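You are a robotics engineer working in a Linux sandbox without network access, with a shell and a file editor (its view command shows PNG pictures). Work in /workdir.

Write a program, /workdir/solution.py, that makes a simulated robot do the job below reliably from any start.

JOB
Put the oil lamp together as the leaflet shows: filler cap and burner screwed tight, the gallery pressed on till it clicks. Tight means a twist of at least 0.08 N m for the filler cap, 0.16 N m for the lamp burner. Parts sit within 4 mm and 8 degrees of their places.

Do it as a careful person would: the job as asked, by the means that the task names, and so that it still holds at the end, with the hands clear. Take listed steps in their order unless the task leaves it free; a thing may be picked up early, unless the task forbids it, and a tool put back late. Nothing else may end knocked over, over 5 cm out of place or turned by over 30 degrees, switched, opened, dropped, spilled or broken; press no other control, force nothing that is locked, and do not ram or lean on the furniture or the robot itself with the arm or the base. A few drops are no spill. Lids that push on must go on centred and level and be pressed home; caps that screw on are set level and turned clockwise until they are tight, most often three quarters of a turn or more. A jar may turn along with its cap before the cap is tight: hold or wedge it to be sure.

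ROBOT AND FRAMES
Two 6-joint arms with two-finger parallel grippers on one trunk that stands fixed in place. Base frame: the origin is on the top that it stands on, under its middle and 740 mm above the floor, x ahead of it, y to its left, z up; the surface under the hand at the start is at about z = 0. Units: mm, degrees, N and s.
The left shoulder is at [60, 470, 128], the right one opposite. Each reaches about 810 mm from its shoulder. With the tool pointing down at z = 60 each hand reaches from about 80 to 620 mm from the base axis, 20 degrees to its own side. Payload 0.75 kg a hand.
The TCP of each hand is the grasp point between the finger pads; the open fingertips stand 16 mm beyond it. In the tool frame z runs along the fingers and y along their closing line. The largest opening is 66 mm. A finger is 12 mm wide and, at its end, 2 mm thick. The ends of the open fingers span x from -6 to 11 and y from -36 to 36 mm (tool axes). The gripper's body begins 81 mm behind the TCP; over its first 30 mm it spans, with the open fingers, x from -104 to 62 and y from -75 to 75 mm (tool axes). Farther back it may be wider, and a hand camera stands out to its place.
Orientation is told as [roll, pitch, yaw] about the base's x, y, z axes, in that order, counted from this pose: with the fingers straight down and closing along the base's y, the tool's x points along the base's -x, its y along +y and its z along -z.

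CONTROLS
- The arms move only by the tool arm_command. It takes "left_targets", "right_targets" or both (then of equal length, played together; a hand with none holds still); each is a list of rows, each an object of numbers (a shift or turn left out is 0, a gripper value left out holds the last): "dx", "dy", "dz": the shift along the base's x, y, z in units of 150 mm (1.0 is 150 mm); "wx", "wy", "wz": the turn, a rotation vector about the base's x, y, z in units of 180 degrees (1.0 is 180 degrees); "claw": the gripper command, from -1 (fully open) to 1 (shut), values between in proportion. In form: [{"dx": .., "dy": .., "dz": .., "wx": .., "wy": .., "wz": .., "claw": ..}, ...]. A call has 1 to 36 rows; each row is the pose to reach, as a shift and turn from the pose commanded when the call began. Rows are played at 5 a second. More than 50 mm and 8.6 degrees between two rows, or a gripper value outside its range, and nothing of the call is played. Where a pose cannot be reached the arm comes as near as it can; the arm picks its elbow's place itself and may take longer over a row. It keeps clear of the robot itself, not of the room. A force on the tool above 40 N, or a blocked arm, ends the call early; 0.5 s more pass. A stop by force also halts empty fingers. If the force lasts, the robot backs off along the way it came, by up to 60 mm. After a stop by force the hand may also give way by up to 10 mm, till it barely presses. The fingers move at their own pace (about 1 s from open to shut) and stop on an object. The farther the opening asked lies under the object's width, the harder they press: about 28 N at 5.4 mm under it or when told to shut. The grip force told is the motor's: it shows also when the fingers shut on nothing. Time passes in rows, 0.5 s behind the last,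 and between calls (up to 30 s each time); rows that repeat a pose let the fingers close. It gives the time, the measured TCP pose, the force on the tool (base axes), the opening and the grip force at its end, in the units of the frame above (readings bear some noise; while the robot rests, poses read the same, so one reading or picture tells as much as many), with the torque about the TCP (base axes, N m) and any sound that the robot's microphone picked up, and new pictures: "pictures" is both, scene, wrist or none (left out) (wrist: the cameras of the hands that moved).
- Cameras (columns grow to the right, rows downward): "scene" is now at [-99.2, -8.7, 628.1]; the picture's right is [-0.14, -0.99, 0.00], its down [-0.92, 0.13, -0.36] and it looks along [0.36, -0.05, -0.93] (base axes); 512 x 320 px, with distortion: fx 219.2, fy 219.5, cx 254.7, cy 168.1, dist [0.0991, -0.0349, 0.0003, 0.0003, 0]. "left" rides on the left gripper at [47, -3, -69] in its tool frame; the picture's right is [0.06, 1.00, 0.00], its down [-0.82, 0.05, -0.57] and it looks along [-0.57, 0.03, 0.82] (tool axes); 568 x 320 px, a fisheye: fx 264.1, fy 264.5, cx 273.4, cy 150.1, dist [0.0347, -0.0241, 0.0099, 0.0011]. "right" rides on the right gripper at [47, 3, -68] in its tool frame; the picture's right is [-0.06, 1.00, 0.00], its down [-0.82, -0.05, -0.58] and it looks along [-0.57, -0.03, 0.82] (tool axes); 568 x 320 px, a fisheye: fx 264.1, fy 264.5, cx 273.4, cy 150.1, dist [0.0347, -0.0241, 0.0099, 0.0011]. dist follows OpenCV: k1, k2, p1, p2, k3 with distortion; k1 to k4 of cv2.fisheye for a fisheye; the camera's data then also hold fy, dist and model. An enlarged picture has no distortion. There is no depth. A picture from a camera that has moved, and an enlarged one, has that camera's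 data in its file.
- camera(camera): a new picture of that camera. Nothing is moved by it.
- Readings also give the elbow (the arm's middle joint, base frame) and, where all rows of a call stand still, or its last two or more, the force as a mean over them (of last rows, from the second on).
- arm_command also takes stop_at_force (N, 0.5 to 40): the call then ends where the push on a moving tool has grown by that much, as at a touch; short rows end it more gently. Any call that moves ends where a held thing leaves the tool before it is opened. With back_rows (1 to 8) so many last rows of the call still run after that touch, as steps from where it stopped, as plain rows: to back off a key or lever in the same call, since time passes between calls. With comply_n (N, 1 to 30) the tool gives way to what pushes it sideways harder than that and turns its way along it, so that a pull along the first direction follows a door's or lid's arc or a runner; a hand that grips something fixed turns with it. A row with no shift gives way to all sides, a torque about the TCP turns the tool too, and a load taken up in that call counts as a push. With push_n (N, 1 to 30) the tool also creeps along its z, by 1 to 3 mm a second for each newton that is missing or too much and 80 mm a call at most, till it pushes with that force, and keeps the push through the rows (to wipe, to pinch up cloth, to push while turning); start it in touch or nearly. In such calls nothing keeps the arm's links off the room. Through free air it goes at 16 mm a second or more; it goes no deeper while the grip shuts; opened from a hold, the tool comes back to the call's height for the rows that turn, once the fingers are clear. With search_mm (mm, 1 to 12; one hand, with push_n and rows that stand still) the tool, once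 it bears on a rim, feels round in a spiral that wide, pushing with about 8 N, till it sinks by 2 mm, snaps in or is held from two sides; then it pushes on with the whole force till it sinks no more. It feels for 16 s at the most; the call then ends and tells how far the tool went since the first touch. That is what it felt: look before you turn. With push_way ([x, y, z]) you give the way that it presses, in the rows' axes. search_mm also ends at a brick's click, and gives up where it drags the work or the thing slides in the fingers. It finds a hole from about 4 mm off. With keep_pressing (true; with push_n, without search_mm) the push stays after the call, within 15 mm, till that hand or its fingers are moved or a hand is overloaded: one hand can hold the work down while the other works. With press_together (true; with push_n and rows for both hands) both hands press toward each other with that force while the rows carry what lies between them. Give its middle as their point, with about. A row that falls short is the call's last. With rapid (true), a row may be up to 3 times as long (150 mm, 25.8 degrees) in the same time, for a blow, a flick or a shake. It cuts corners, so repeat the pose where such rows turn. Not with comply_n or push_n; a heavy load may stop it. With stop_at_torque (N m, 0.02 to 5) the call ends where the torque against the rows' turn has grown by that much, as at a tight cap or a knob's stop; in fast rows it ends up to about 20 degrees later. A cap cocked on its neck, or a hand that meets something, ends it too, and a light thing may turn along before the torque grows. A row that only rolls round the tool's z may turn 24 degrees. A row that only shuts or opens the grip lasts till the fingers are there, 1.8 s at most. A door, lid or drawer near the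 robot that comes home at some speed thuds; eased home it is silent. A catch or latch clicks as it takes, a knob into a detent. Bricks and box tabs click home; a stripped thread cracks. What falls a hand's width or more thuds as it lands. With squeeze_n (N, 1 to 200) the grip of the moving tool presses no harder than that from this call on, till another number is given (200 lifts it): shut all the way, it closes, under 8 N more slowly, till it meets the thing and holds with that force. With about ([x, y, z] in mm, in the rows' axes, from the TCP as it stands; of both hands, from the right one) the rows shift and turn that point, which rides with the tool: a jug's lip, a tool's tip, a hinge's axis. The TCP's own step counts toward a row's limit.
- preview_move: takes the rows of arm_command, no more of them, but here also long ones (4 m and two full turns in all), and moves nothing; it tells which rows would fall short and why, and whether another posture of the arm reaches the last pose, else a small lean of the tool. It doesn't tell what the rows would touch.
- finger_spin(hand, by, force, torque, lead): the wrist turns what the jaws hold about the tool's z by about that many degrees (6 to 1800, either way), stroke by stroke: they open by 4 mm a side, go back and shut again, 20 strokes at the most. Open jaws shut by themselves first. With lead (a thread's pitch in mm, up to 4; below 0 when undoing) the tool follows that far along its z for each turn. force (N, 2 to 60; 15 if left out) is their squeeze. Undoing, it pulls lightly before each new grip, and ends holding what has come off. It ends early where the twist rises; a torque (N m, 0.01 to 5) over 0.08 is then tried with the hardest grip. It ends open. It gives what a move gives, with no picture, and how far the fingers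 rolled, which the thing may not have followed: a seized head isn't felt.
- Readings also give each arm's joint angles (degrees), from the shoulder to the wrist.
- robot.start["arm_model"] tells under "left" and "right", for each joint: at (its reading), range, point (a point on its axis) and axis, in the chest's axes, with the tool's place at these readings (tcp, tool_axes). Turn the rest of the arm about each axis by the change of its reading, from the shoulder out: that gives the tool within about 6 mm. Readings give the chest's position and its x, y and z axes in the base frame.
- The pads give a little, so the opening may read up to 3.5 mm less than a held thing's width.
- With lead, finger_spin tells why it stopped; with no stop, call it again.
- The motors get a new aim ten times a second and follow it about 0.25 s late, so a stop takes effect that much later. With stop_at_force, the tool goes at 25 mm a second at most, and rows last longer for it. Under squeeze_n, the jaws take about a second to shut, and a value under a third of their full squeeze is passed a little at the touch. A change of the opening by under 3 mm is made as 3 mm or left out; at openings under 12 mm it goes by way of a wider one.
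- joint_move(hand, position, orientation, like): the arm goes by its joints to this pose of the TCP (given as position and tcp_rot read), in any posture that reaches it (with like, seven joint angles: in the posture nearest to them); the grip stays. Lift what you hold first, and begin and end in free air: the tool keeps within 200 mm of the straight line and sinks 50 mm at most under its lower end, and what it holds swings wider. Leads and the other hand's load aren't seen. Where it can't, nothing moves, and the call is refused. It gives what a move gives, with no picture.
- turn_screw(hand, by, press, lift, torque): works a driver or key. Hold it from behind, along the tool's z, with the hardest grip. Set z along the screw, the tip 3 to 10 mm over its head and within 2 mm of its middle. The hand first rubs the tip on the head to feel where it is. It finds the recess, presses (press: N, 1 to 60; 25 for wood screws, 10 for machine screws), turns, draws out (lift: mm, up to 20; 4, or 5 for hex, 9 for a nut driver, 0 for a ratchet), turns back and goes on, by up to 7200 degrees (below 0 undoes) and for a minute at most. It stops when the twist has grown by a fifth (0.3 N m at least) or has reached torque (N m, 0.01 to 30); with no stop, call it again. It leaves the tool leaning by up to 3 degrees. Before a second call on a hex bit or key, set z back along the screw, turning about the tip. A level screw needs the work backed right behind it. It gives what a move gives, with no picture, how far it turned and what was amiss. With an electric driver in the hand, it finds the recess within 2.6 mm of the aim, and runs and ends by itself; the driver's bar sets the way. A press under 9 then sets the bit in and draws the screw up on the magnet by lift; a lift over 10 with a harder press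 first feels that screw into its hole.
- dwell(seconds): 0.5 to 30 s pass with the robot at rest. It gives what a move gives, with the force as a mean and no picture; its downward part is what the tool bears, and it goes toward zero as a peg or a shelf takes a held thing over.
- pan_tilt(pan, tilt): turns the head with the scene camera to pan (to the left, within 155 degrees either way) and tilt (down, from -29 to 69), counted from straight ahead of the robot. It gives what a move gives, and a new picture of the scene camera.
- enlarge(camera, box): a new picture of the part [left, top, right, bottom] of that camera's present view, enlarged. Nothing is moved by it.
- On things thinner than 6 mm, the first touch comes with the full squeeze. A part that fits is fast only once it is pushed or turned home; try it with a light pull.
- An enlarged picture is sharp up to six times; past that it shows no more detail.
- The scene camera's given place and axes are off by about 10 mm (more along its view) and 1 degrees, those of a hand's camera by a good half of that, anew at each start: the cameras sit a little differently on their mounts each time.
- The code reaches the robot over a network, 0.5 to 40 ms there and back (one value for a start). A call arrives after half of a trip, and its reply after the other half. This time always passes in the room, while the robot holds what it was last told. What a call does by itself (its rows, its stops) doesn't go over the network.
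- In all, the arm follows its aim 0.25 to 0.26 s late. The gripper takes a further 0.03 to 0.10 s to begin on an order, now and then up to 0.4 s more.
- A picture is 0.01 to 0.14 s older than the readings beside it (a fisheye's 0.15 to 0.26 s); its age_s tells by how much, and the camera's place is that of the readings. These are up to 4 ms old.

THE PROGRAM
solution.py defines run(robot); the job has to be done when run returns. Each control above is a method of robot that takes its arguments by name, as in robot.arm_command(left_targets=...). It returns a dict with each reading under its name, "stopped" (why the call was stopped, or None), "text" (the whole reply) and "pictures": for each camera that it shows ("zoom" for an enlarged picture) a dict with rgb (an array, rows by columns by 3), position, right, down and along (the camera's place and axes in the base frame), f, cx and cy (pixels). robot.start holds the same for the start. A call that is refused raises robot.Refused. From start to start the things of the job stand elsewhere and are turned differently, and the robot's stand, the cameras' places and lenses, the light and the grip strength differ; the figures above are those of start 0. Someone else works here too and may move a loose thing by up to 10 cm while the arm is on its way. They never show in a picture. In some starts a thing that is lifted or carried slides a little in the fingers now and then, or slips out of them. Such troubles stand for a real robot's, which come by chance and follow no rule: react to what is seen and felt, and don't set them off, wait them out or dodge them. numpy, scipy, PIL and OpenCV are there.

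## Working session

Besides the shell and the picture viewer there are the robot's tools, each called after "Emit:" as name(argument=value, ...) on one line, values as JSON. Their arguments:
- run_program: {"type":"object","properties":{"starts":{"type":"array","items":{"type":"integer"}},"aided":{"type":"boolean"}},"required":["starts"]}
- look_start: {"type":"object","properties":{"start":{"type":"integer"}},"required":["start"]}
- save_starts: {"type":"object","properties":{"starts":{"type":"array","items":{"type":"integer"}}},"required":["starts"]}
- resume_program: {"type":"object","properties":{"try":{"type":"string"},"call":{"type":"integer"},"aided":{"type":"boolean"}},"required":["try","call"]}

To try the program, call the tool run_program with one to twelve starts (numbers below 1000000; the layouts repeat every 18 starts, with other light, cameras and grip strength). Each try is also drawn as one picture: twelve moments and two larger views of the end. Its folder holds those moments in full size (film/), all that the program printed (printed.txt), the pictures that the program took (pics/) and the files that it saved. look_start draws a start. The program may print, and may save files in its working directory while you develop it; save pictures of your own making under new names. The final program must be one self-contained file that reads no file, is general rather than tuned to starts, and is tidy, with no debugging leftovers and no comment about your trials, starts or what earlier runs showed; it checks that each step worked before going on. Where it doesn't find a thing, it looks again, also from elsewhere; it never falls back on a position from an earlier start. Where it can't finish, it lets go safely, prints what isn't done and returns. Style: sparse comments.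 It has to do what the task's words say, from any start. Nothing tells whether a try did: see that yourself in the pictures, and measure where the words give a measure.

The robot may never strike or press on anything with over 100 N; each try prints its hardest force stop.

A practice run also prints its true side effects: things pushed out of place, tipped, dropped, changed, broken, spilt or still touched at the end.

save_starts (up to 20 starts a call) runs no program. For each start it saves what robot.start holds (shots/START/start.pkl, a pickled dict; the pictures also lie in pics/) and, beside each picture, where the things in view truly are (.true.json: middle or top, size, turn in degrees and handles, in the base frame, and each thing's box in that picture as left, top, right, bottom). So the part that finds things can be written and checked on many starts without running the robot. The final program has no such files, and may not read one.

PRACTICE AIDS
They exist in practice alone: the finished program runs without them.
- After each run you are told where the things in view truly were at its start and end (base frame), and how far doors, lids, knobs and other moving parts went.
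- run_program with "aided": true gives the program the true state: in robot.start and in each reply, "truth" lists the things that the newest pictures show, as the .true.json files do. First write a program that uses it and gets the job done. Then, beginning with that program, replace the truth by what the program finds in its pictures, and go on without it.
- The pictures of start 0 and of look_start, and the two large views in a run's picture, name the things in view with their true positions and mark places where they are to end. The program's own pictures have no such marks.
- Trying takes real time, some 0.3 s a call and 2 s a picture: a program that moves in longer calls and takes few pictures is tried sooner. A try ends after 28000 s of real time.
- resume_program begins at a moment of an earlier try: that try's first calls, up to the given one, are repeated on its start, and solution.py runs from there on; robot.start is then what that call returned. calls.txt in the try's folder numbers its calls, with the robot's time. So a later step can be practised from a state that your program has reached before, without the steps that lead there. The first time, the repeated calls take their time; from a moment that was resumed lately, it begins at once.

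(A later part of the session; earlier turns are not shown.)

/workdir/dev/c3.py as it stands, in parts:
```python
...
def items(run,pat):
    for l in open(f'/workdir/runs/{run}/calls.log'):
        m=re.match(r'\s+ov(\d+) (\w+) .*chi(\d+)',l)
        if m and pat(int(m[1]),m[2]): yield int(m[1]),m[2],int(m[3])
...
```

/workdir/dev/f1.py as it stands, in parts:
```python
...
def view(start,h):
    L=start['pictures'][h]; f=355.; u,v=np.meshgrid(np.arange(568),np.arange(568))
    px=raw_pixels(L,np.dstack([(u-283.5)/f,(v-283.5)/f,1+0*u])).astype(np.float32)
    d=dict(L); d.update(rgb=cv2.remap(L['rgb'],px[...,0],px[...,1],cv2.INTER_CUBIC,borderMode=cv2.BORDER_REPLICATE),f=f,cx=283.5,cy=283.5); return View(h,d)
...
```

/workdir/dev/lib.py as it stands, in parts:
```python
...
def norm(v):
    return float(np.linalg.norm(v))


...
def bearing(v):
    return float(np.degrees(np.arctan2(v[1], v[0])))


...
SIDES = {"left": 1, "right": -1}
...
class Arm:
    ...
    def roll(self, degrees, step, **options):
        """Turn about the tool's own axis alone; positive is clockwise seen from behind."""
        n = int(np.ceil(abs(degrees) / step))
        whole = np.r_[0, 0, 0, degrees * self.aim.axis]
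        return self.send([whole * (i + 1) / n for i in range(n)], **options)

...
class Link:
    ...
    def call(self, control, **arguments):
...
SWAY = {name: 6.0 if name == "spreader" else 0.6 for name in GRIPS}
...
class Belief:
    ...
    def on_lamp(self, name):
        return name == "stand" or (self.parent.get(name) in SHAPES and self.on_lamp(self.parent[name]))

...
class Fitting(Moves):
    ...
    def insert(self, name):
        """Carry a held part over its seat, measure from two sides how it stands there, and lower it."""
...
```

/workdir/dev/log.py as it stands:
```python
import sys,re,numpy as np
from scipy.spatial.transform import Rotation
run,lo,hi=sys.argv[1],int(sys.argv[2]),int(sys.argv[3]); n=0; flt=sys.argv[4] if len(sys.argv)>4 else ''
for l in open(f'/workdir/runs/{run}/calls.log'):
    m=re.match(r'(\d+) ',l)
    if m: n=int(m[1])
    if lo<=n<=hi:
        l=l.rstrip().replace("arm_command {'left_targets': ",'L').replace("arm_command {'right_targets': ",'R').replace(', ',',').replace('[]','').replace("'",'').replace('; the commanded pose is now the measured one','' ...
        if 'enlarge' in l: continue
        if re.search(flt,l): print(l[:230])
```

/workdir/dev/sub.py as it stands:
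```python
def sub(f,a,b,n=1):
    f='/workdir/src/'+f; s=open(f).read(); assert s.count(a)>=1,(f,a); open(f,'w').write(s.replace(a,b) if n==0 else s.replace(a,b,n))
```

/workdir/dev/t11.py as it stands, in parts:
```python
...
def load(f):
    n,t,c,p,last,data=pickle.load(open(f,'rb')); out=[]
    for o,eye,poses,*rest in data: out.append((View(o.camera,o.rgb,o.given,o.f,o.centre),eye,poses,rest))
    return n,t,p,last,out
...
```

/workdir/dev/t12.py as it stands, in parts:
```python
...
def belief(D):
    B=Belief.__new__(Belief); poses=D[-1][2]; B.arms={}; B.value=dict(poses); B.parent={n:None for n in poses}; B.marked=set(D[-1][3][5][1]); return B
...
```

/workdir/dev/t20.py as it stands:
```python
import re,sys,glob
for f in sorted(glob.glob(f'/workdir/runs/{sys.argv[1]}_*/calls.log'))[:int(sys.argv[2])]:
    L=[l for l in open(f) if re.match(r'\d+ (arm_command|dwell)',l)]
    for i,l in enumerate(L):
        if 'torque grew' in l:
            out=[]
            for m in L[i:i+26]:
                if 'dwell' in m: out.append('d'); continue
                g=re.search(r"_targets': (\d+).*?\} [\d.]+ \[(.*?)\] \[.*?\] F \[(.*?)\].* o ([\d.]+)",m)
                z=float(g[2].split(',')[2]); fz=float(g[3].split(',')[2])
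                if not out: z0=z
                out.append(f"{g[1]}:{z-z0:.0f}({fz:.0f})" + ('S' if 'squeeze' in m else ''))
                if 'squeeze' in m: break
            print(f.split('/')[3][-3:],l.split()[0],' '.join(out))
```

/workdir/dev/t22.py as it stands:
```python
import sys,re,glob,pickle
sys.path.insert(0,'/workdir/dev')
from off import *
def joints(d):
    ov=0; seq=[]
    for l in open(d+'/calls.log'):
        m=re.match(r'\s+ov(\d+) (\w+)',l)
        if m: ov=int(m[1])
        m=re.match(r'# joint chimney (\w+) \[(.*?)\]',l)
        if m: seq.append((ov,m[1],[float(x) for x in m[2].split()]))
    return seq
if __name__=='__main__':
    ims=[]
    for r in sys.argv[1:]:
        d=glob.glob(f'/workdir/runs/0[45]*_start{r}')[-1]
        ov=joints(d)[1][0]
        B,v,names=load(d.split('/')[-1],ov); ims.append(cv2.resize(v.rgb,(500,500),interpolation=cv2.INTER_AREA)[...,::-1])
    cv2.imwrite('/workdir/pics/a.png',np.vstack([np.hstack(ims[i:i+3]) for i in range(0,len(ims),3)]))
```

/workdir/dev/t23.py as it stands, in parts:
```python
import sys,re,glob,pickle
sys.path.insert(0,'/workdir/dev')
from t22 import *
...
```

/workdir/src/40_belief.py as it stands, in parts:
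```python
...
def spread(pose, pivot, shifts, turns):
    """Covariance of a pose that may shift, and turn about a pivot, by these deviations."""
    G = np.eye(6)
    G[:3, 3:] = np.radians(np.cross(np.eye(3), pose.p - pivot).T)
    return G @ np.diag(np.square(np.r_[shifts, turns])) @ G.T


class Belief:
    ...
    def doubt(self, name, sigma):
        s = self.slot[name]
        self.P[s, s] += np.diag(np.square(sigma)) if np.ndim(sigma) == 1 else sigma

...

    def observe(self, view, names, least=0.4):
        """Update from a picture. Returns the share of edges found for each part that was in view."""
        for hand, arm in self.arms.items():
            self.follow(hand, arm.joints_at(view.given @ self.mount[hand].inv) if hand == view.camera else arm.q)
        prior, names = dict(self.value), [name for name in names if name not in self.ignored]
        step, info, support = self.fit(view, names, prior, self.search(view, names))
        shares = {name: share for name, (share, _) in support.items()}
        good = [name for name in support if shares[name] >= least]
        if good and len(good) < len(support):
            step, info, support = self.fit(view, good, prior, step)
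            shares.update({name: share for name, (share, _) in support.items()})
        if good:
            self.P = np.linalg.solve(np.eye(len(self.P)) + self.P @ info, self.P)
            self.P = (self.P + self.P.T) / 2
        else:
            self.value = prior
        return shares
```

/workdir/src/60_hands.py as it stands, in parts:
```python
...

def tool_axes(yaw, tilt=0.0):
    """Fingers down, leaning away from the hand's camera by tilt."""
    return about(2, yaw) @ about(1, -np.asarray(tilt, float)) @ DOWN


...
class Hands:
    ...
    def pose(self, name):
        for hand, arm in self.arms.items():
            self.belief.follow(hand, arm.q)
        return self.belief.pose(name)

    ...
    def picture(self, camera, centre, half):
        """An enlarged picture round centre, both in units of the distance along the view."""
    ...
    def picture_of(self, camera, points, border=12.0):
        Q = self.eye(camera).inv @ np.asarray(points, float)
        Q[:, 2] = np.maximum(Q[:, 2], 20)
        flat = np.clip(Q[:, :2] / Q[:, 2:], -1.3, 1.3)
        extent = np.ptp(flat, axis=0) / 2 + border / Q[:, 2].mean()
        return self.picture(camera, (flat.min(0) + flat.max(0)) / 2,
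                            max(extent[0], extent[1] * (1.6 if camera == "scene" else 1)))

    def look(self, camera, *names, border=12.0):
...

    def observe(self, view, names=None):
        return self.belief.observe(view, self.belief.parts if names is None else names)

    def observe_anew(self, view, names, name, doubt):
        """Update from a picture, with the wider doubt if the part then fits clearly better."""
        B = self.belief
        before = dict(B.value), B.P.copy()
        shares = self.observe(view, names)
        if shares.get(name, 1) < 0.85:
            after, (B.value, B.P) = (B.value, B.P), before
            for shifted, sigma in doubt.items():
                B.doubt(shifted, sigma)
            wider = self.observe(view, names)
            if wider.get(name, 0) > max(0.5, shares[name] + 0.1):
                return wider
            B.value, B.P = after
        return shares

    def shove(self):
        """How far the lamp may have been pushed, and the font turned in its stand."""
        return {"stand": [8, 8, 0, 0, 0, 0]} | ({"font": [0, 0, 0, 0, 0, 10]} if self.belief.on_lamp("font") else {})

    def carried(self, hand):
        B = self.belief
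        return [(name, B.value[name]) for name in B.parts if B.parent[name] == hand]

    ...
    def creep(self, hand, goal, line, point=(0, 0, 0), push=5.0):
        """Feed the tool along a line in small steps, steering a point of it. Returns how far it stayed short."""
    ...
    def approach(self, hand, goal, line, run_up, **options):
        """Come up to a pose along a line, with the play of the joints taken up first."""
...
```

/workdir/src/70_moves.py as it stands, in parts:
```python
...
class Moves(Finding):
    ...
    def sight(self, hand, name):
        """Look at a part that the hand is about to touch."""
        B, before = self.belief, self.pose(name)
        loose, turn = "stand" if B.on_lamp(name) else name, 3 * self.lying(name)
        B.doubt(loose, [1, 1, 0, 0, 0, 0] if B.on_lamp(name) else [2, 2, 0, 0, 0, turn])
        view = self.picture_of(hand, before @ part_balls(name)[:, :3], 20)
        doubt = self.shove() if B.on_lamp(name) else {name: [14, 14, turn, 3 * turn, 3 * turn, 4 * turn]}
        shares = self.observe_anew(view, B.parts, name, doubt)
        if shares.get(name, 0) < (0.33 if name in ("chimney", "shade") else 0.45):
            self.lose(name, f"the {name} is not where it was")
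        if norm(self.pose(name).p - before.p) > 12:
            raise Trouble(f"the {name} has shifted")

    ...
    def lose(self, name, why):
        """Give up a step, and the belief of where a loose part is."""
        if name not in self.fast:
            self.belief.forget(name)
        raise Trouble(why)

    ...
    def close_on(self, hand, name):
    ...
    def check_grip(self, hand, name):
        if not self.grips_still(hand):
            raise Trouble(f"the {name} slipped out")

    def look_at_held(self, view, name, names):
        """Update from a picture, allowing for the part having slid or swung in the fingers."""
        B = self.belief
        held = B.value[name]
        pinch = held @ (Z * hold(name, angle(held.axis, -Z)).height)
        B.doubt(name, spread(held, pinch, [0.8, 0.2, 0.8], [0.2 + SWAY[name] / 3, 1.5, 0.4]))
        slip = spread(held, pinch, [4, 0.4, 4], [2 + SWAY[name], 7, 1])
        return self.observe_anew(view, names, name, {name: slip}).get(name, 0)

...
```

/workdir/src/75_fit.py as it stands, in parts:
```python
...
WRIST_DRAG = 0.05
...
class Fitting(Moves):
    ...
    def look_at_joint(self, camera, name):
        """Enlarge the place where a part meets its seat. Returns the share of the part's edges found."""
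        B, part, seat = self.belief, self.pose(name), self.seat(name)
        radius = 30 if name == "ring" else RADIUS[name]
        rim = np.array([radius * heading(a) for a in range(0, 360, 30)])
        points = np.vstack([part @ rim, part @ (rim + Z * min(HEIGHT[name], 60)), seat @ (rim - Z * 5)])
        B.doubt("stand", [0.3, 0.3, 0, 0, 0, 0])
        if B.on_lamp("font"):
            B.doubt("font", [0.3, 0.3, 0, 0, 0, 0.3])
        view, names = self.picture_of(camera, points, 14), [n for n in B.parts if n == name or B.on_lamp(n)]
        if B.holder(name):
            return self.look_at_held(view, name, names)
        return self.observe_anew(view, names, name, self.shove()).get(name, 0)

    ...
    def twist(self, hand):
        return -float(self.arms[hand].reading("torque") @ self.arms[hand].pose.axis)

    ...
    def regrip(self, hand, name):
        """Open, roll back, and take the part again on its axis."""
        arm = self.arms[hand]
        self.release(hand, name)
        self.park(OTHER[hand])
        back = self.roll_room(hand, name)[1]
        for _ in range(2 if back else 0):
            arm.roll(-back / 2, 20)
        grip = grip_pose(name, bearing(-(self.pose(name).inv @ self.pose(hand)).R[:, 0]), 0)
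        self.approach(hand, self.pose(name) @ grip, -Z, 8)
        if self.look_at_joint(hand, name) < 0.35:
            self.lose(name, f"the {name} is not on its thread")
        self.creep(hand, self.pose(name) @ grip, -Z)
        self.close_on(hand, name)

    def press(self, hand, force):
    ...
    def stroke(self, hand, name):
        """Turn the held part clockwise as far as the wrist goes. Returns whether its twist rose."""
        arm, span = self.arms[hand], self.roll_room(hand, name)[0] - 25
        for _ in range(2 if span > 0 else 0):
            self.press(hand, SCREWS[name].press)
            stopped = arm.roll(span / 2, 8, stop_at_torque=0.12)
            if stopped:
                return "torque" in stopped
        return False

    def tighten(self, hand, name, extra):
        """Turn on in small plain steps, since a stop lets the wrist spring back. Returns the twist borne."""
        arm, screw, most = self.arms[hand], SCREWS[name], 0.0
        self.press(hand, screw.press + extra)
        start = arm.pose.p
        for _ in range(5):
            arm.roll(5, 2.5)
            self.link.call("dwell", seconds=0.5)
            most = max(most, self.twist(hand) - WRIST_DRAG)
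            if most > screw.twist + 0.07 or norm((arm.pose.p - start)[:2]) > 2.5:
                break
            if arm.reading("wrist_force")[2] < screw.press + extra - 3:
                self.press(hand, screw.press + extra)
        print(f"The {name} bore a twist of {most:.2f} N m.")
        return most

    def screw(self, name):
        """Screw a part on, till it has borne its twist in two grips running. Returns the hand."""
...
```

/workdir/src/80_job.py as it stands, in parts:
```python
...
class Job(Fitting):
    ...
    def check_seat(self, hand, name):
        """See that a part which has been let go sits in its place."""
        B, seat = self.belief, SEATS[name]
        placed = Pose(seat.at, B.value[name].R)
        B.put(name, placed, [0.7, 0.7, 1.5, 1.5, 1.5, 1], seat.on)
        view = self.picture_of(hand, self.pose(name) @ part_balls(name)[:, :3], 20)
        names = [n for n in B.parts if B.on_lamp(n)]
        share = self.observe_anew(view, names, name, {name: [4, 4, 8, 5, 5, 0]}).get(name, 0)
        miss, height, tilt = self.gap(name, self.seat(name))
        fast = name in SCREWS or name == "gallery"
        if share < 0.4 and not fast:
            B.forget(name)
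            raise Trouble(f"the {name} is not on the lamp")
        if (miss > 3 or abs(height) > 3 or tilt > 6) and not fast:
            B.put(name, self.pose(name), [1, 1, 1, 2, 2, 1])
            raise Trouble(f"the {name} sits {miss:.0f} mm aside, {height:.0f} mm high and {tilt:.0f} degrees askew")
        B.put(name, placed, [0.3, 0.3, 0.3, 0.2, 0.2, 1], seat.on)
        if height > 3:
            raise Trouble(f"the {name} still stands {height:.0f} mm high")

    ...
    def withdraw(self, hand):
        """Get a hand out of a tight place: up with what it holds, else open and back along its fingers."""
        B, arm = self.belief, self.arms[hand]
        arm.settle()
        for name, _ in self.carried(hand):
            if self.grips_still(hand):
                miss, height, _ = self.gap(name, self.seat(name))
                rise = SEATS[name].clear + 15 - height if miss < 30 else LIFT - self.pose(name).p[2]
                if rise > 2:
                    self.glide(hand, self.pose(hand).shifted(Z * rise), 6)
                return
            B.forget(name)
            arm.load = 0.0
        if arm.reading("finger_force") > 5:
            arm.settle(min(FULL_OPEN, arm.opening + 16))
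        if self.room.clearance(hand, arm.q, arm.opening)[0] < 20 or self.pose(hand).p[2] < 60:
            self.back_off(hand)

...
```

```bash
cd /workdir && cat > /tmp/e5.py <<'E'
import sys; sys.path.insert(0,'/workdir/dev')
from sub import sub
sub('60_hands.py','''        flat = np.clip(Q[:, :2] / Q[:, 2:], -1.3, 1.3)
        extent = np.ptp(flat, axis=0) / 2 + border / Q[:, 2].mean()
        return self.picture(camera, (flat.min(0) + flat.max(0)) / 2,
                            max(extent[0], extent[1] * (1.6 if camera == "scene" else 1)))
''','''        flat = np.clip(Q[:, :2] / Q[:, 2:], [-1.3, -1.6], 1.3)
        centre = (flat.min(0) + flat.max(0)) / 2
        if camera in SIDES:
            centre[1] = max(centre[1], -0.6)
        extent = np.abs(flat - centre).max(0) + border / Q[:, 2].mean()
        return self.picture(camera, centre, max(extent[0], extent[1] * (1.6 if camera == "scene" else 1)))
''')
sub('60_hands.py','''    def observe(self, view, names=None):
        return self.belief.observe(view, self.belief.parts if names is None else names)
''','''    def observe(self, view, names=None, least=0.4):
        return self.belief.observe(view, self.belief.parts if names is None else names, least)
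''')
sub('40_belief.py','''    def observe(self, view, names, least=0.4):''','''    def observe(self, view, names, least):''')
sub('70_moves.py','''        B.doubt(name, spread(held, pinch, [0.8, 0.2, 0.8], [0.2 + SWAY[name] / 3, 1.5, 0.4]))
''','''        if name == "chimney" and view.camera != B.parent[name]:
            # From the side, glass has faint and doubled edges: they count only where they agree.
            B.doubt(name, spread(held, pinch, [0.5, 0, 0.5], [0, 0.3, 0]))
            return self.observe(view, names, least=0.75).get(name, 0)
        B.doubt(name, spread(held, pinch, [0.8, 0.2, 0.8], [0.2 + SWAY[name] / 3, 1.5, 0.4]))
''')
sub('80_job.py','SEATS[name].clear + 15 - height','SEATS[name].clear + 20 - height')
E
python3 /tmp/e5.py; python3 build.py; export OMP_NUM_THREADS=1; (python3 dev/t23.py 13 144 155 164 174 175 178 180 > /tmp/o1 & python3 dev/t23.py 13 182 147 152 149 150 154 184 186 >/tmp/o2; wait); cat /tmp/o1 /tmp/o2
```

```text
144 o96:+0.4,+0.6,57|+0.3 o96:+0.3,+2.8,48|+0.3 s61:+0.5,+2.8,48|+0.3 o98:-3.1,+5.0,27|+0.3 s82:-2.6,+4.7,27|+0.3 o96:-1.9,+4.6,14|+0.5 s91:-1.0,+4.4,14|+0.5 o97:+0.1,+7.8,31|+0.5 s82:+0.7,+7.8,31|+0.5 o96:+0.3,+6.3,14|+0.6 s93:+0.7,+5.9,14|+0.6 o97:-0.7,+4.4,28|+0.6 s80:-0.1,+4.1,28|+0.5
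155 o97:-2.6,+2.0,56|+3.0 o96:-0.7,+4.1,45|+2.9 s55:-0.7,+4.0,45|+2.9 o96:-2.2,+8.6,35|+2.9 s67:-2.1,+8.6,35|+2.9 o97:-1.5,+4.3,14|+2.8 s73:-1.6,+4.0,14|+2.8 o98:-3.4,+2.5,23|+2.8 s71:-3.4,+2.5,23|+2.8 o96:-1.4,+5.3,14|+2.7 s80:-1.0,+4.9,14|+2.7 o98:+1.3,+5.2,32|+2.7 s54:+1.3,+5.1,32|+2.7
164 o96:-3.1,-1.7,57|-1.1 o93:+1.0,+0.4,48|-1.0 s40:+1.4,+0.2,47|-1.0 o93:-1.3,-5.0,28|-1.0 s74:-1.1,-5.1,28|-1.0 o91:+0.1,-2.6,14|-1.1 s57:-0.2,-2.5,14|-1.1 o94:+1.9,-7.6,30|-1.1 s72:+1.9,-7.9,30|-1.1 o96:+2.1,-6.4,15|-1.0 s78:+2.5,-6.5,14|-1.0 o96:+2.3,-2.4,29|-1.0 s62:+2.3,-2.7,29|-0.9
174 o96:-0.2,+0.0,58|+0.0 o98:-0.7,+1.0,45|+0.0 s73:-0.4,+1.0,45|+0.0 o99:-1.0,+1.2,27|-0.0 s63:-1.1,+1.2,27|-0.0 o98:+1.4,+2.3,14|-0.0 s69:+1.2,+2.2,14|-0.0 o98:-2.8,+3.7,28|-0.0 s59:-2.7,+3.9,28|-0.0 o98:-0.4,+3.5,14|+0.0 s93:-0.2,+3.2,14|+0.1 o99:+0.1,+1.9,25|+0.2 s63:+0.2,+1.9,25|+0.2
175 o94:-1.9,-0.9,58|-0.8 o94:+1.1,-0.0,52|-0.8 s63:+1.5,+0.1,52|-0.8 o98:+0.9,+6.4,27|-0.7 s85:+0.6,+6.4,26|-0.7 o96:+1.4,+3.6,15|-0.6 s86:+1.2,+3.9,14|-0.6 o96:-0.3,+1.0,36|-0.7 s92:-0.7,+1.2,36|-0.7 o97:+1.2,+0.5,0|-0.7 s88:+0.5,-0.0,-0|-0.8
178 o92:-2.3,-3.2,57|-0.9 o93:+1.1,+1.3,48|-0.9 s69:+1.4,+1.2,48|-0.9 o95:-3.2,-3.4,28|-0.9 s86:-1.8,-3.3,29|-0.9 o97:-5.6,-3.6,14|-0.1 s60:-5.6,-3.7,14|-0.1
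180 o98:+1.6,+3.3,56|+1.4 o97:+0.1,+2.5,47|+1.5 s67:+0.1,+2.4,47|+1.5 o97:-1.9,+5.3,27|+1.5 s75:-1.9,+5.2,27|+1.5 o98:+0.6,+4.2,14|+1.4 s83:+0.7,+3.7,14|+1.4 o98:-0.0,+1.7,27|+1.4 s76:-0.2,+1.6,28|+1.4 o97:-0.7,+0.4,-1|+0.9 s99:-0.5,+0.2,-0|+1.0
182 o97:-0.9,-1.8,57|+1.1 o97:-0.4,+2.4,49|+1.0 s86:-1.0,+2.7,49|+1.0 o95:+2.3,-3.6,27|+1.0 s93:+1.4,-3.8,27|+1.0 o96:+1.6,-6.0,14|+0.7 s90:+1.4,-6.0,14|+0.7 o96:+1.3,-4.4,36|+0.7 s86:+1.1,-4.2,36|+0.7 o94:-1.8,-9.9,24|+0.6 s57:-2.0,-9.9,24|+0.6 o95:+4.7,-9.3,37|+0.6 s85:+4.2,-9.5,37|+0.6
147 o82:+0.4,+3.9,55|+1.2 o98:+0.4,+0.1,47|+1.9 s63:+0.4,-0.1,47|+1.9 o95:+0.4,+4.4,28|+1.8 s74:+1.5,+4.0,28|+1.8 o88:+1.1,+2.9,14|+3.8 s84:+2.6,+1.8,14|+3.7 o90:+0.8,+6.9,28|+3.8 s74:+1.0,+6.6,28|+3.8 o90:+0.2,+4.4,14|+4.3 s83:+1.5,+3.9,14|+4.3 o92:+0.7,+1.9,32|+4.6 s46:+0.9,+1.7,32|+4.6
152 o87:+0.2,-0.6,55|-1.8 o93:-2.9,-1.0,49|-1.7 s65:-2.6,-1.0,49|-1.7 o93:-1.1,-3.9,30|-1.6 s81:-0.8,-3.6,30|-1.6 o94:+0.0,-2.7,14|-1.8 s81:+0.2,-2.5,14|-1.8 o97:+0.7,-3.4,30|-1.9 s76:+1.5,-3.1,30|-1.9 o94:+1.4,-3.0,14|-2.0 s90:+1.5,-2.7,14|-2.0 o97:-0.1,-0.6,28|-2.0 s80:+0.2,-0.4,28|-2.0
149 o90:-0.3,-1.1,58|-1.1 o91:-1.7,-0.7,48|-1.0 s72:-1.7,-0.7,48|-1.0 o88:+0.6,+4.4,23|-1.1 s81:+1.0,+4.2,24|-1.1 o91:-0.3,+0.1,-1|-1.2 s96:-0.2,-0.6,-0|-1.2
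150 o97:-5.3,+0.7,50|+0.0 o95:+1.8,+1.9,47|+0.1 s62:+1.6,+2.2,47|+0.1 o99:-2.5,-4.2,28|+0.1 s72:-2.8,-4.2,28|+0.1 o96:-0.4,-0.9,-0|+0.3 s89:+0.7,-0.0,-1|+0.3
154 o97:-4.3,-3.2,56|+0.3 o95:+1.4,+1.9,47|+0.2 s83:+1.5,+1.0,47|+0.2 o93:+0.1,+8.4,35|+0.2 s88:+0.5,+7.7,35|+0.2 o94:+0.0,+1.5,-0|-0.8 s95:+0.1,+1.0,-0|-0.9
184 o95:-0.7,+0.8,57|+1.1 o94:-1.5,+1.3,49|+0.9 s85:-0.6,+2.1,49|+0.9 o96:-0.8,-1.6,28|+1.0 s79:+0.1,-0.5,29|+1.0 o97:-0.7,-0.8,1|+0.9 s99:-0.0,+0.2,1|+0.9
186 o96:-1.1,-1.4,50|-0.7 o92:+6.1,-0.4,44|-0.7 s87:+6.1,-0.0,43|-0.7 o96:-1.9,-2.6,27|-0.7 s90:-2.0,-2.1,27|-0.7 o97:+0.2,-0.8,0|-0.4 s98:+0.3,-0.3,0|-0.4
```

```bash
cd /workdir; python3 dev/log.py 050_start178 196 240 | cut -c1-165 | grep -v "L1}\|R1}"; python3 dev/log.py 050_start178 300 470 '^# joint' | cut -c1-150
```

```text
196 dwell {seconds: 0.5} [l F-0.3 T0.0,r F3.7 T0.28]
197 R2} 296.3 [209.1,-51.0,71.7] [-0.6,-3.1,14.9] F [0.0,-1.6,-0.6] T [0.12,0.0,-0.05] o 38.8 0.0 
198 R6} 298.0 [206.9,-49.6,70.7] [-3.1,1.7,126.8] F [0.3,5.0,1.7] T [-0.17,0.03,-0.03] o 38.8 0.6 
199 R6} 299.7 [208.4,-50.3,70.5] [2.6,2.1,-120.6] F [-1.0,-0.3,-0.3] T [0.04,-0.06,0.05] o 38.8 0.1 
200 R10} 302.2 [204.3,-49.9,78.9] [2.1,1.7,-119.6] F [0.0,2.0,3.2] T [-0.3,0.01,-0.05] o 38.8 0.0 
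   ov45 right f884 sta62 fon86 cap97
# joint cap right [0.3 1.8 0.2] truth [204.0,-61.0,62.0] t0 [54.0,69.0] est [201.6 -58.6  62.6]
205 R2,squeeze_n: 200} 305.6 [203.8,-52.2,74.7] [2.1,0.8,-120.1] F [-3.6,-7.6,0.6] T [0.27,-0.09,-0.04] o 23.4 32.2 
206 R5} 307.1 [203.8,-51.5,74.8] [2.1,0.8,-120.1] F [-3.1,-6.4,0.2] T [0.12,-0.07,-0.04] o 23.4 32.0 
207 R5} 308.6 [203.9,-51.2,74.7] [2.1,0.9,-120.0] F [-1.5,-4.0,-0.7] T [-0.27,0.1,-0.01] o 23.4 32.2 
208 R5} 310.1 [204.4,-50.8,74.9] [2.1,1.0,-120.0] F [-2.1,-3.3,1.6] T [-0.24,0.13,-0.02] o 23.4 32.1 
209 R5} 311.6 [204.2,-49.8,74.6] [1.9,1.2,-119.9] F [-1.6,-1.1,2.2] T [-0.26,-0.05,0.0] o 23.4 32.4 
210 R2} 312.7 [203.6,-49.9,74.2] [1.7,1.3,-124.0] F [-1.1,-3.9,2.4] T [-0.18,0.15,0.18] o 23.4 32.5 
211 dwell {seconds: 0.5} [l F0.2 T-0.02,r F2.4 T0.12]
212 R2} 314.6 [204.0,-49.9,73.9] [1.6,1.5,-129.1] F [-3.3,-7.5,1.1] T [0.03,-0.08,0.14] o 23.4 32.2 
213 dwell {seconds: 0.5} [l F0.3 T-0.03,r F0.7 T0.16]
214 R2} 316.5 [203.9,-49.9,73.7] [1.4,1.5,-134.1] F [-1.2,-2.5,-0.2] T [0.08,-0.06,0.15] o 22.8 32.0 
215 dwell {seconds: 0.5} [l F0.2 T-0.03,r F1.4 T0.08]
216 R2} 318.4 [204.9,-49.6,73.4] [1.3,1.8,-139.1] F [-0.6,-2.0,2.3] T [-0.13,-0.03,0.11] o 22.4 32.0 
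217 dwell {seconds: 0.5} [l F0.0 T-0.01,r F4.1 T0.12]
218 R2} 320.9 [205.4,-49.5,73.3] [1.0,2.0,-144.5] F [-1.2,-4.4,-2.0] T [0.28,-0.03,0.03] o 0.0 25.1 [stopped in row 2 (right hand): the held thing left the tool]
219 dwell {seconds: 0.5} [l F1.0 T-0.01,r F-0.9 T-0.04]
220 R5} 323.4 [205.7,-49.3,73.5] [1.0,2.0,-144.6] F [-0.3,-0.7,0.6] T [-0.08,0.05,-0.03] o 0.0 25.2 
221 R5} 325.0 [205.7,-49.2,73.4] [1.0,2.0,-144.5] F [-0.2,-0.4,1.9] T [-0.17,0.11,-0.05] o 0.0 24.9 
222 R5} 326.5 [205.6,-48.8,73.0] [0.9,2.1,-144.5] F [0.7,-0.1,1.9] T [-0.19,0.13,-0.02] o 0.0 24.9 
223 R5} 328.0 [205.6,-48.8,72.8] [1.0,2.1,-144.5] F [-0.4,-1.4,2.0] T [-0.2,0.14,-0.05] o 0.0 25.5 
224 R5} 329.5 [205.8,-48.2,72.6] [0.8,2.3,-144.5] F [0.8,0.7,2.2] T [-0.18,0.12,-0.05] o 0.0 25.2 
225 R2} 330.4 [205.6,-48.3,72.5] [0.8,2.2,-144.5] F [-0.4,0.2,-0.4] T [0.17,0.02,0.0] o 15.0 0.0 
228 R9} 334.2 [204.1,-52.0,79.0] [2.5,1.3,-125.0] F [-0.4,2.0,3.5] T [-0.22,0.16,-0.04] o 15.0 0.0 
   ov46 right f894 sta73 fon44 cap25
   ov47 right f894 sta78 fon51 cap25
# joint cap right [ 0.  -0.6  0. ] truth [190.0,-66.0,62.0] t0 [54.0,69.0] est [204.8 -56.5  60.2]
# recover 47 Traceback (most recent call last): |   File "/workdir/dev/lib.py",line 2474,in persist |     return step() |   File "/workdir/dev/lib.py",line 2487,in s
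232 R11} 339.0 [204.0,-52.8,131.0] [2.8,0.3,-125.0] F [-2.2,-0.3,-5.5] T [0.22,-0.14,0.04] o 15.0 0.0 
# grasp cap right 0
233 R18} 343.2 [205.6,-52.0,127.8] [-2.1,1.8,132.4] F [1.6,7.7,-0.1] T [-0.11,0.0,0.0] o 65.8 0.2 
   ov48 right f1084 sta90 fon71 cap23
   ov49 right f1084 sta40 fon29 cap97
# recover 49 lib.py",line 2436,in attempt |     hand = self.screw(name) |   File "/workdir/dev/lib.py",line 2315,in screw |     self.grasp(name,self.handiest(name,se
# grasp cap right 0
237 R7} 347.3 [188.4,-60.4,127.9] [-2.1,0.9,118.8] F [3.5,10.7,1.1] T [-0.24,0.03,0.02] o 65.8 0.1 
   ov50 right f1081 sta32 fon39 cap95
239 R11} 350.4 [186.5,-60.1,93.3] [-2.4,0.6,119.8] F [0.0,1.6,4.3] T [-0.27,0.06,0.01] o 38.8 0.1 
   ov51 right f843 sta32 fon39 cap96
# joint burner right [ 3.9 32.3  0.8] truth [164.0,-18.0,129.0] t0 [95.0,164.0] est [168.  -20.4 128.3]
# joint burner right [ 2.9 21.4  0.5] truth [159.0,-14.0,119.0] t1 [84.0,153.0] est [163.5 -16.5 117.4]
# joint burner left [ 3.8 22.3  1.1] truth [159.0,-14.0,119.0] t1 [84.0,153.0] est [163.1 -16.4 118.4]
# joint burner right [ 0.5 22.2  0.4] truth [162.0,-15.0,119.0] t0 [85.0,153.0] est [165.7 -17.2 118.3]
# joint burner left [ 1.3 22.5  0.5] truth [162.0,-15.0,119.0] t0 [84.0,153.0] est [165.3 -17.3 118.6]
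# joint burner right [1.  7.  0.3] truth [164.0,-14.0,104.0] t0 [70.0,138.0] est [167.8 -16.5 103.1]
# joint burner left [0.3 7.5 0.7] truth [164.0,-14.0,104.0] t1 [70.0,138.0] est [167.4 -16.5 103.6]
# joint burner right [ 2.  19.8  0.4] truth [161.0,-14.0,116.0] t0 [82.0,150.0] est [164.4 -16.3 115.9]
# joint burner left [ 2.9 19.8  0.1] truth [161.0,-15.0,116.0] t0 [82.0,150.0] est [164.1 -16.5 115.9]
# joint burner right [0.6 7.3 0.4] truth [163.0,-14.0,104.0] t1 [70.0,138.0] est [166.4 -16.1 103.4]
# joint burner left [1.8 7.6 0.5] truth [163.0,-14.0,104.0] t1 [70.0,138.0] est [165.6 -16.2 103.7]
# joint burner right [ 0.9 21.4  0.1] truth [163.0,-15.0,118.0] t0 [84.0,152.0] est [166.3 -16.9 117.5]
# joint burner left [ 1.7 21.6  0.4] truth [163.0,-15.0,118.0] t0 [84.0,152.0] est [165.9 -16.9 117.7]
# joint burner right [2.  7.1 0.2] truth [166.0,-15.0,104.0] t0 [70.0,138.0] est [169.3 -17.2 103.2]
# joint burner left [1.6 7.6 0.4] truth [166.0,-15.0,104.0] t0 [70.0,138.0] est [169.  -17.3 103.7]
# joint burner right [ 2.2 21.6  0.3] truth [164.0,-12.0,119.0] t0 [85.0,153.0] est [168.1 -14.5 117.8]
# joint burner left [ 2.2 22.3  0.3] truth [164.0,-12.0,119.0] t0 [84.0,153.0] est [167.7 -14.6 118.5]
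# joint burner right [1.4 6.8 0.7] truth [165.0,-15.0,104.0] t1 [70.0,138.0] est [168.9 -16.9 103. ]
# joint burner left [0.7 7.5 0.6] truth [165.0,-15.0,104.0] t1 [70.0,138.0] est [168.3 -16.8 103.7]
# joint burner right [ 1.9 33.8  0.4] truth [168.0,-12.0,130.0] t0 [96.0,164.0] est [169.1 -16.8 130. ]
# joint burner right [ 0.1 23.7  0.3] truth [166.0,-11.0,120.0] t0 [86.0,154.0] est [167.3 -16.4 119.8]
# joint burner left [ 2.  23.9  0.4] truth [166.0,-12.0,120.0] t0 [86.0,154.0] est [166.5 -16.2 120. ]
# joint burner right [ 0.7 18.8  0.3] truth [167.0,-11.0,115.0] t0 [81.0,149.0] est [168.6 -16.1 114.9]
# joint burner left [ 0.7 18.6  0.2] truth [167.0,-11.0,115.0] t0 [80.0,149.0] est [168.1 -15.8 114.7]
# joint burner right [0.6 7.8 0.3] truth [167.0,-11.0,104.0] t0 [70.0,138.0] est [168.7 -16.5 103.9]
# joint burner left [0.9 7.7 0.5] truth [167.0,-11.0,104.0] t0 [70.0,138.0] est [168.  -16.2 103.8]
# joint burner right [ 1.9 20.6  0.3] truth [169.0,-12.0,118.0] t0 [83.0,152.0] est [170.  -17.3 116.7]
# joint burner left [ 1.2 21.1  0.2] truth [169.0,-12.0,117.0] t1 [83.0,151.0] est [169.8 -17.1 117.2]
# joint burner right [1.1 7.2 0.2] truth [170.0,-11.0,104.0] t0 [70.0,138.0] est [170.5 -16.4 103.3]
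# joint burner left [0.5 7.4 0.3] truth [170.0,-11.0,104.0] t0 [70.0,138.0] est [169.8 -15.8 103.5]
# joint burner right [ 2.4 23.2  0.4] truth [168.0,-9.0,120.0] t1 [86.0,154.0] est [168.4 -13.5 119.3]
# joint burner left [ 3.1 23.4  0.5] truth [168.0,-9.0,120.0] t1 [85.0,154.0] est [167.8 -13.3 119.5]
# joint burner right [1.  7.4 0.3] truth [170.0,-10.0,104.0] t0 [70.0,138.0] est [170.6 -15.3 103.5]
# joint burner left [1.2 7.8 0.3] truth [170.0,-10.0,104.0] t0 [70.0,138.0] est [170.3 -15.  103.9]
# joint burner right [ 1.5 21.8  0.4] truth [169.0,-11.0,118.0] t0 [83.0,152.0] est [169.5 -16.  117.9]
# joint burner left [ 2.5 21.3  0.4] truth [169.0,-11.0,117.0] t0 [83.0,152.0] est [169.5 -15.7 117.4]
# joint burner right [1.4 8.5 0.1] truth [171.0,-12.0,104.0] t0 [70.0,138.0] est [171.5 -16.5 104.5]
# joint burner left [1.5 7.7 0.8] truth [171.0,-12.0,104.0] t0 [70.0,138.0] est [171.3 -16.1 103.8]
```

```bash
cd /workdir && python3 dev/log.py 050_start184 378 395 | cut -c1-165;  python3 dev/log.py 050_start178 845 872 | cut -c1-165 | grep -v "L1}\|R1}"; python3 dev/t20.py 050 5 | cut -c1-220
```

```text
378 R2,squeeze_n: 200} 529.7 [310.7,-8.5,109.2] [-0.4,0.4,-134.1] F [2.8,5.0,-0.7] T [0.04,0.12,-0.01] o 30.1 29.7 
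379 R5} 531.2 [310.7,-8.5,109.1] [-0.4,0.4,-134.1] F [0.2,-1.5,-0.2] T [-0.01,0.15,0.05] o 30.1 29.5 
380 R5} 532.7 [311.6,-7.4,109.1] [-0.5,0.8,-134.0] F [4.6,10.1,11.0] T [-0.3,0.2,-0.03] o 30.1 30.0 
381 R5} 534.2 [311.7,-7.3,109.1] [-0.5,0.9,-134.0] F [5.3,10.0,11.3] T [-0.3,0.13,-0.01] o 30.1 29.4 
382 R20,stop_at_torque: 0.12} 540.4 [312.8,-6.8,108.5] [0.0,-2.2,74.1] F [4.8,9.5,8.1] T [-0.27,-0.13,0.02] o 30.1 30.1 
383 R5} 541.9 [312.8,-6.8,108.5] [0.0,-2.3,73.9] F [6.8,11.3,9.6] T [-0.31,-0.08,0.06] o 30.1 30.1 
384 R5} 543.4 [312.8,-6.8,108.5] [0.0,-2.3,73.9] F [4.7,9.7,9.2] T [-0.3,-0.04,0.02] o 30.1 30.0 
385 R5} 544.9 [312.8,-6.8,108.5] [0.0,-2.4,73.9] F [5.6,11.1,11.5] T [-0.37,0.02,0.08] o 30.1 30.3 
386 R20,stop_at_torque: 0.12} 549.4 [312.5,-8.2,107.9] [1.4,1.4,-78.7] F [-3.8,-4.7,1.0] T [0.29,-0.37,0.05] o 30.1 30.0 
387 R2} 550.3 [313.1,-8.3,106.8] [1.7,1.3,-78.8] F [5.4,9.5,2.2] T [-0.18,0.15,-0.01] o 45.0 0.0 
388 R8} 552.5 [312.7,-8.9,103.2] [-0.4,-2.0,73.4] F [4.1,7.5,0.2] T [-0.04,0.02,-0.01] o 45.0 0.0 
389 R8} 554.6 [314.2,-10.6,107.9] [-0.3,1.6,-134.4] F [-0.5,0.3,-0.1] T [-0.12,0.14,-0.03] o 45.0 0.0 
390 R10} 557.1 [311.0,-7.2,115.7] [-0.4,0.8,-134.1] F [-0.1,1.8,3.3] T [-0.18,0.05,0.0] o 45.0 0.0 
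   ov83 right f595 fon98 bur83
   ov84 right f595 fon99 bur82
# joint burner right [0.2 0.3 0.2] truth [315.0,-17.0,97.0] t0 [63.0,131.0] est [315.2 -10.6  96.4]
392 R1} 558.2 [311.5,-7.0,113.9] [-0.4,0.8,-134.2] F [1.3,3.8,3.9] T [-0.22,0.04,0.04] o 45.0 0.1 
393 R1} 559.0 [311.3,-7.3,111.3] [-0.4,0.8,-134.3] F [1.6,4.2,4.0] T [-0.2,0.04,0.05] o 45.0 0.0 
394 R1} 559.8 [311.1,-8.2,103.0] [-0.4,0.7,-134.6] F [2.7,5.9,3.0] T [-0.15,0.14,0.02] o 45.0 0.1 
395 R2,squeeze_n: 200} 561.2 [311.4,-7.9,103.2] [-0.4,0.8,-134.6] F [0.4,0.1,0.5] T [-0.02,0.11,-0.02] o 41.9 30.1 
# recover 84 Traceback (most recent call last): |   File "/workdir/dev/lib.py",line 2474,in persist |     return step() |   File "/workdir/dev/lib.py",line 2487,in s
870 R11} 1092.5 [172.7,-13.9,182.7] [1.1,3.1,-138.9] F [-0.4,-2.5,-5.8] T [0.21,-0.07,0.02] o 27.3 0.0 
   ov220 right f760 fon85 rin90 wic82 spr97 gal70
   ov221 right f760 fon87 bur34 rin87 wic85 spr98 gal69
# recover 221 Traceback (most recent call last): |   File "/workdir/dev/lib.py",line 2474,in persist |     return step() |   File "/workdir/dev/lib.py",line 2487,in 
164 174 19:0(0) 5:0(0) 5:-0(2) 5:-0(2) 2:-0(3) d 2:-1(1) d 2:-1(1) 6:-1(1) 6:-1(-0) 9:6(4) 1:3(1) 1:2(4) 1:-1(1) 2:-1(0)S
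164 434 20:0(3) 5:-0(5) 5:-0(9) 5:-0(11) 2:-0(6) d 5:-0(7) 5:-0(14) 2:-0(8) d 2:1(0) 4:1(-1) 4:-5(1) 10:7(3) 1:5(2) 1:3(2) 2:3(-1)S
166 177 20:0(0) 5:0(0) 5:0(2) 5:0(5) 2:0(4) d 2:-0(4) d 2:0(3) d 2:0(-2) 1:0(-0) 1:0(-0) 9:7(3) 1:6(3) 1:4(4) 1:3(4) 1:1(4) 2:0(0)S
166 375 19:0(-0) 5:0(0) 5:-0(11) 2:0(10) d 2:0(7) d 5:0(9) 5:0(13) 2:-0(9) d 2:-0(4) d 5:-0(7) 5:-0(14) 2:-0(13) d 2:-2(-2) 3:-2(-0) 3:-2(-1) 9:5(4) 1:1(2) 2:2(-1)S
174 172 20:0(1) 5:0(2) 2:0(4) d 2:0(0) 8:-2(1) 8:-4(-2) 10:6(4) 1:4(3) 1:2(4) 1:-1(1) 2:-1(-1)S
174 380 20:0(0) 5:0(-1) 5:-0(9) 5:-0(12) 2:-0(13) d 2:0(10) d 2:-1(-3) 4:-1(6) 4:-1(8) 10:9(4) 1:7(4) 1:2(-1) 2:2(0)S
175 177 20:0(-1) 5:-0(1) 5:-0(4) 2:-0(5) d 2:-0(5) d 2:-0(-1) 3:-0(-0) 3:-0(1) 10:9(4) 1:6(4) 1:4(3) 1:3(4) 2:2(1)S
175 382 20:0(0) 5:0(0) 5:0(9) 5:0(9) 5:-0(14) 2:-0(12) d 2:-0(14) d 2:2(-4) 1:1(-0) 1:1(-2) 9:4(4) 1:2(4) 1:-2(4) 2:-2(-0)S
176 188 20:0(1) 5:0(0) 5:0(-0) 5:0(1) 5:-0(7) 2:-0(10) d 2:-0(1) 3:-1(2) 3:-2(2) 10:5(3) 1:5(2) 1:2(2) 2:2(-0)S
176 375 19:0(0) 5:0(2) 5:0(12) 2:-0(11) d 2:-0(12) d 2:-0(2) 8:-6(2) 8:-5(-4) 10:6(4) 1:2(-3) 1:4(-3) 2:6(-7)S
```

```bash
cd /workdir && cat > /tmp/e6.py <<'E'
import sys,re; sys.path.insert(0,'/workdir/dev')
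from sub import sub
s=open('/workdir/src/60_hands.py').read()
a=s.index('    def observe_anew('); b=s.index('    def carried(self, hand):')
s=s[:a]+'''    def observe_anew(self, view, names, shifts):
        """Update from a picture; where things fit poorly, see whether one of these shifts explains it."""
        B = self.belief
        prior = dict(B.value), B.P.copy()
        shares = self.observe(view, names)
        for shift in shifts:
            shown = [name for name in shift.shown_by if name in shares]
            fit = np.mean([shares[name] for name in shown] or 1)
            if fit < shift.below:
                after, (B.value, B.P) = (B.value, B.P), (dict(prior[0]), prior[1].copy())
                B.doubt(shift.moved, shift.doubt)
                widened = prior[0], B.P.copy()
                wider = self.observe(view, names)
                if np.mean([wider.get(name, 0) for name in shown]) > max(0.5, fit + 0.1) \\
                        and sum(wider.values()) > sum(shares.values()):
                    shares, prior = wider, widened
                else:
                    B.value, B.P = after
        return shares

    def shoves(self, name):
        """How work on a part may have turned the font in its stand, or pushed the lamp."""
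        B = self.belief
        turn = [Shift("font", [0, 0, 0, 0, 0, 20], ["cap"])] if name == "cap" and B.on_lamp(name) else []
        return turn + [Shift("stand", [10, 10, 0, 0, 0, 0], [n for n in B.parts if B.on_lamp(n)], 0.65)]

'''+s[b:]
s=s.replace('''def tool_axes(yaw, tilt=0.0):''','''# What may have moved, by how much, the parts that would show it, and the share of their edges that rules it out.
Shift = namedtuple("Shift", "moved doubt shown_by below", defaults=[0.85])


def tool_axes(yaw, tilt=0.0):''',1)
open('/workdir/src/60_hands.py','w').write(s)
sub('70_moves.py','''        doubt = self.shove() if B.on_lamp(name) else {name: [14, 14, turn, 3 * turn, 3 * turn, 4 * turn]}
        shares = self.observe_anew(view, B.parts, name, doubt)
''','''        nudge = Shift(name, [14, 14, turn, 3 * turn, 3 * turn, 4 * turn], [name])
        shares = self.observe_anew(view, B.parts, self.shoves(name) if B.on_lamp(name) else [nudge])
''')
sub('70_moves.py','''    def look_at_held(self, view, name, names):''','''    def look_at_held(self, view, name, names, shoves=()):''')
sub('70_moves.py','''        slip = spread(held, pinch, [4, 0.4, 4], [2 + SWAY[name], 7, 1])
        return self.observe_anew(view, names, name, {name: slip}).get(name, 0)''','''        slip = Shift(name, spread(held, pinch, [4, 0.4, 4], [2 + SWAY[name], 7, 1]), [name])
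        return self.observe_anew(view, names, [slip, *shoves]).get(name, 0)''')
sub('75_fit.py','''            return self.look_at_held(view, name, names)
        return self.observe_anew(view, names, name, self.shove()).get(name, 0)''','''            return self.look_at_held(view, name, names, self.shoves(name))
        return self.observe_anew(view, names, self.shoves(name)).get(name, 0)''')
sub('80_job.py','''        share = self.observe_anew(view, names, name, {name: [4, 4, 8, 5, 5, 0]}).get(name, 0)
''','''        share = self.observe_anew(view, names, self.shoves(name) + [Shift(name, [4, 4, 8, 5, 5, 0], [name])]).get(name, 0)
''')
sub('75_fit.py','''        self.approach(hand, self.pose(name) @ grip, -Z, 8)
        if self.look_at_joint(hand, name) < 0.35:
            self.lose(name, f"the {name} is not on its thread")
        self.creep(hand, self.pose(name) @ grip, -Z)
        self.close_on(hand, name)
''','''        for _ in range(3):
            self.approach(hand, self.pose(name) @ grip, -Z, 8)
            if self.look_at_joint(hand, name) < 0.35:
                self.lose(name, f"the {name} is not on its thread")
            goal = self.pose(name) @ grip
            self.creep(hand, goal, -Z)
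            miss = self.pose(hand).inv @ goal.p
            if -1.5 < miss[0] < 2.5 and miss[2] > -3.5:
                break
        self.close_on(hand, name)
''')
sub('75_fit.py','''            stopped = arm.roll(span / 2, 8, stop_at_torque=0.12)
            if stopped:
''','''            stopped = arm.roll(span / 2, 8, stop_at_torque=0.12)
            self.check_grip(hand, name)
            if stopped:
''')
sub('75_fit.py','''            self.link.call("dwell", seconds=0.5)
            most = max(most, self.twist(hand) - WRIST_DRAG)
            if most > screw.twist + 0.07 or norm((arm.pose.p - start)[:2]) > 2.5:
''','''            self.link.call("dwell", seconds=0.5)
            self.check_grip(hand, name)
            most = max(most, self.twist(hand) - WRIST_DRAG)
            if most > screw.twist + 0.07 or norm((arm.pose.p - start)[:2]) > 2.5 or arm.opening < self.width - 0.5:
''')
E
python3 /tmp/e6.py; python3 build.py; cat > dev/t26.py <<'E'
from t22 import *
class Rep(Fitting):
    def __init__(s): pass
    def picture_of(s,camera,points,border=12): return s.view
    def observe(s,v,names=None,least=.4):
        r=super().observe(v,names,least); print('    ',' '.join(f'{a[:3]}{b*100:.0f}' for a,b in r.items())); return r
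for a in sys.argv[1:]:
    run,ov,name,fn=a.split(':'); B,v,names=load(run,int(ov)); J=Rep(); J.belief=B; J.arms=B.arms; J.view=v; J.fast={'stand',name}
    p=B.pose('stand').p; y=bearing(B.value['font'].R[:,0])
    try: getattr(J,fn)(v.camera,name)
    except Trouble as t: print(t)
    print(a,'stand',p,'->',B.pose('stand').p,'font yaw',round(y),round(bearing(B.value['font'].R[:,0])))
E
cd dev; python3 ../dev/log.py 050_start178 300 330 'ov' | head -5; python3 t26.py 050_start178:46:cap:look_at_joint 050_start178:48:cap:sight 050_start178:50:cap:sight 049_start146:44:cap:look_at_joint
```

```text
   ov58 right f498 fon32 cap91 bur82
   ov59 right f498 fon39 cap91 bur83
   ov60 right f481 fon34 cap93 bur80
   ov61 right f481 fon30 cap92 bur80
   ov62 left f683 fon41 cap63 bur80
     sta78 fon54 cap27
     sta73 fon1 cap26
     sta78 fon53 cap24
050_start178:46:cap:look_at_joint stand [173.  -17.2   0. ] -> [173.1 -16.7   0. ] font yaw -52 -52
     sta91 fon70 cap20
     sta90 fon75 cap30
     sta90 fon79 cap21
the cap is not where it was
050_start178:48:cap:sight stand [173.1 -16.9   0. ] -> [173.2 -16.3   0. ] font yaw -52 -52
     sta32 fon40 cap95
     sta32 fon44 cap96
050_start178:50:cap:sight stand [164.9 -19.4   0. ] -> [164.8 -19.2   0. ] font yaw -65 -65
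     fon69 cap22
     sta75 fon79 cap94
049_start146:44:cap:look_at_joint stand [164.   44.3  -0. ] -> [162.7  45.3  -0. ] font yaw 58 50
```

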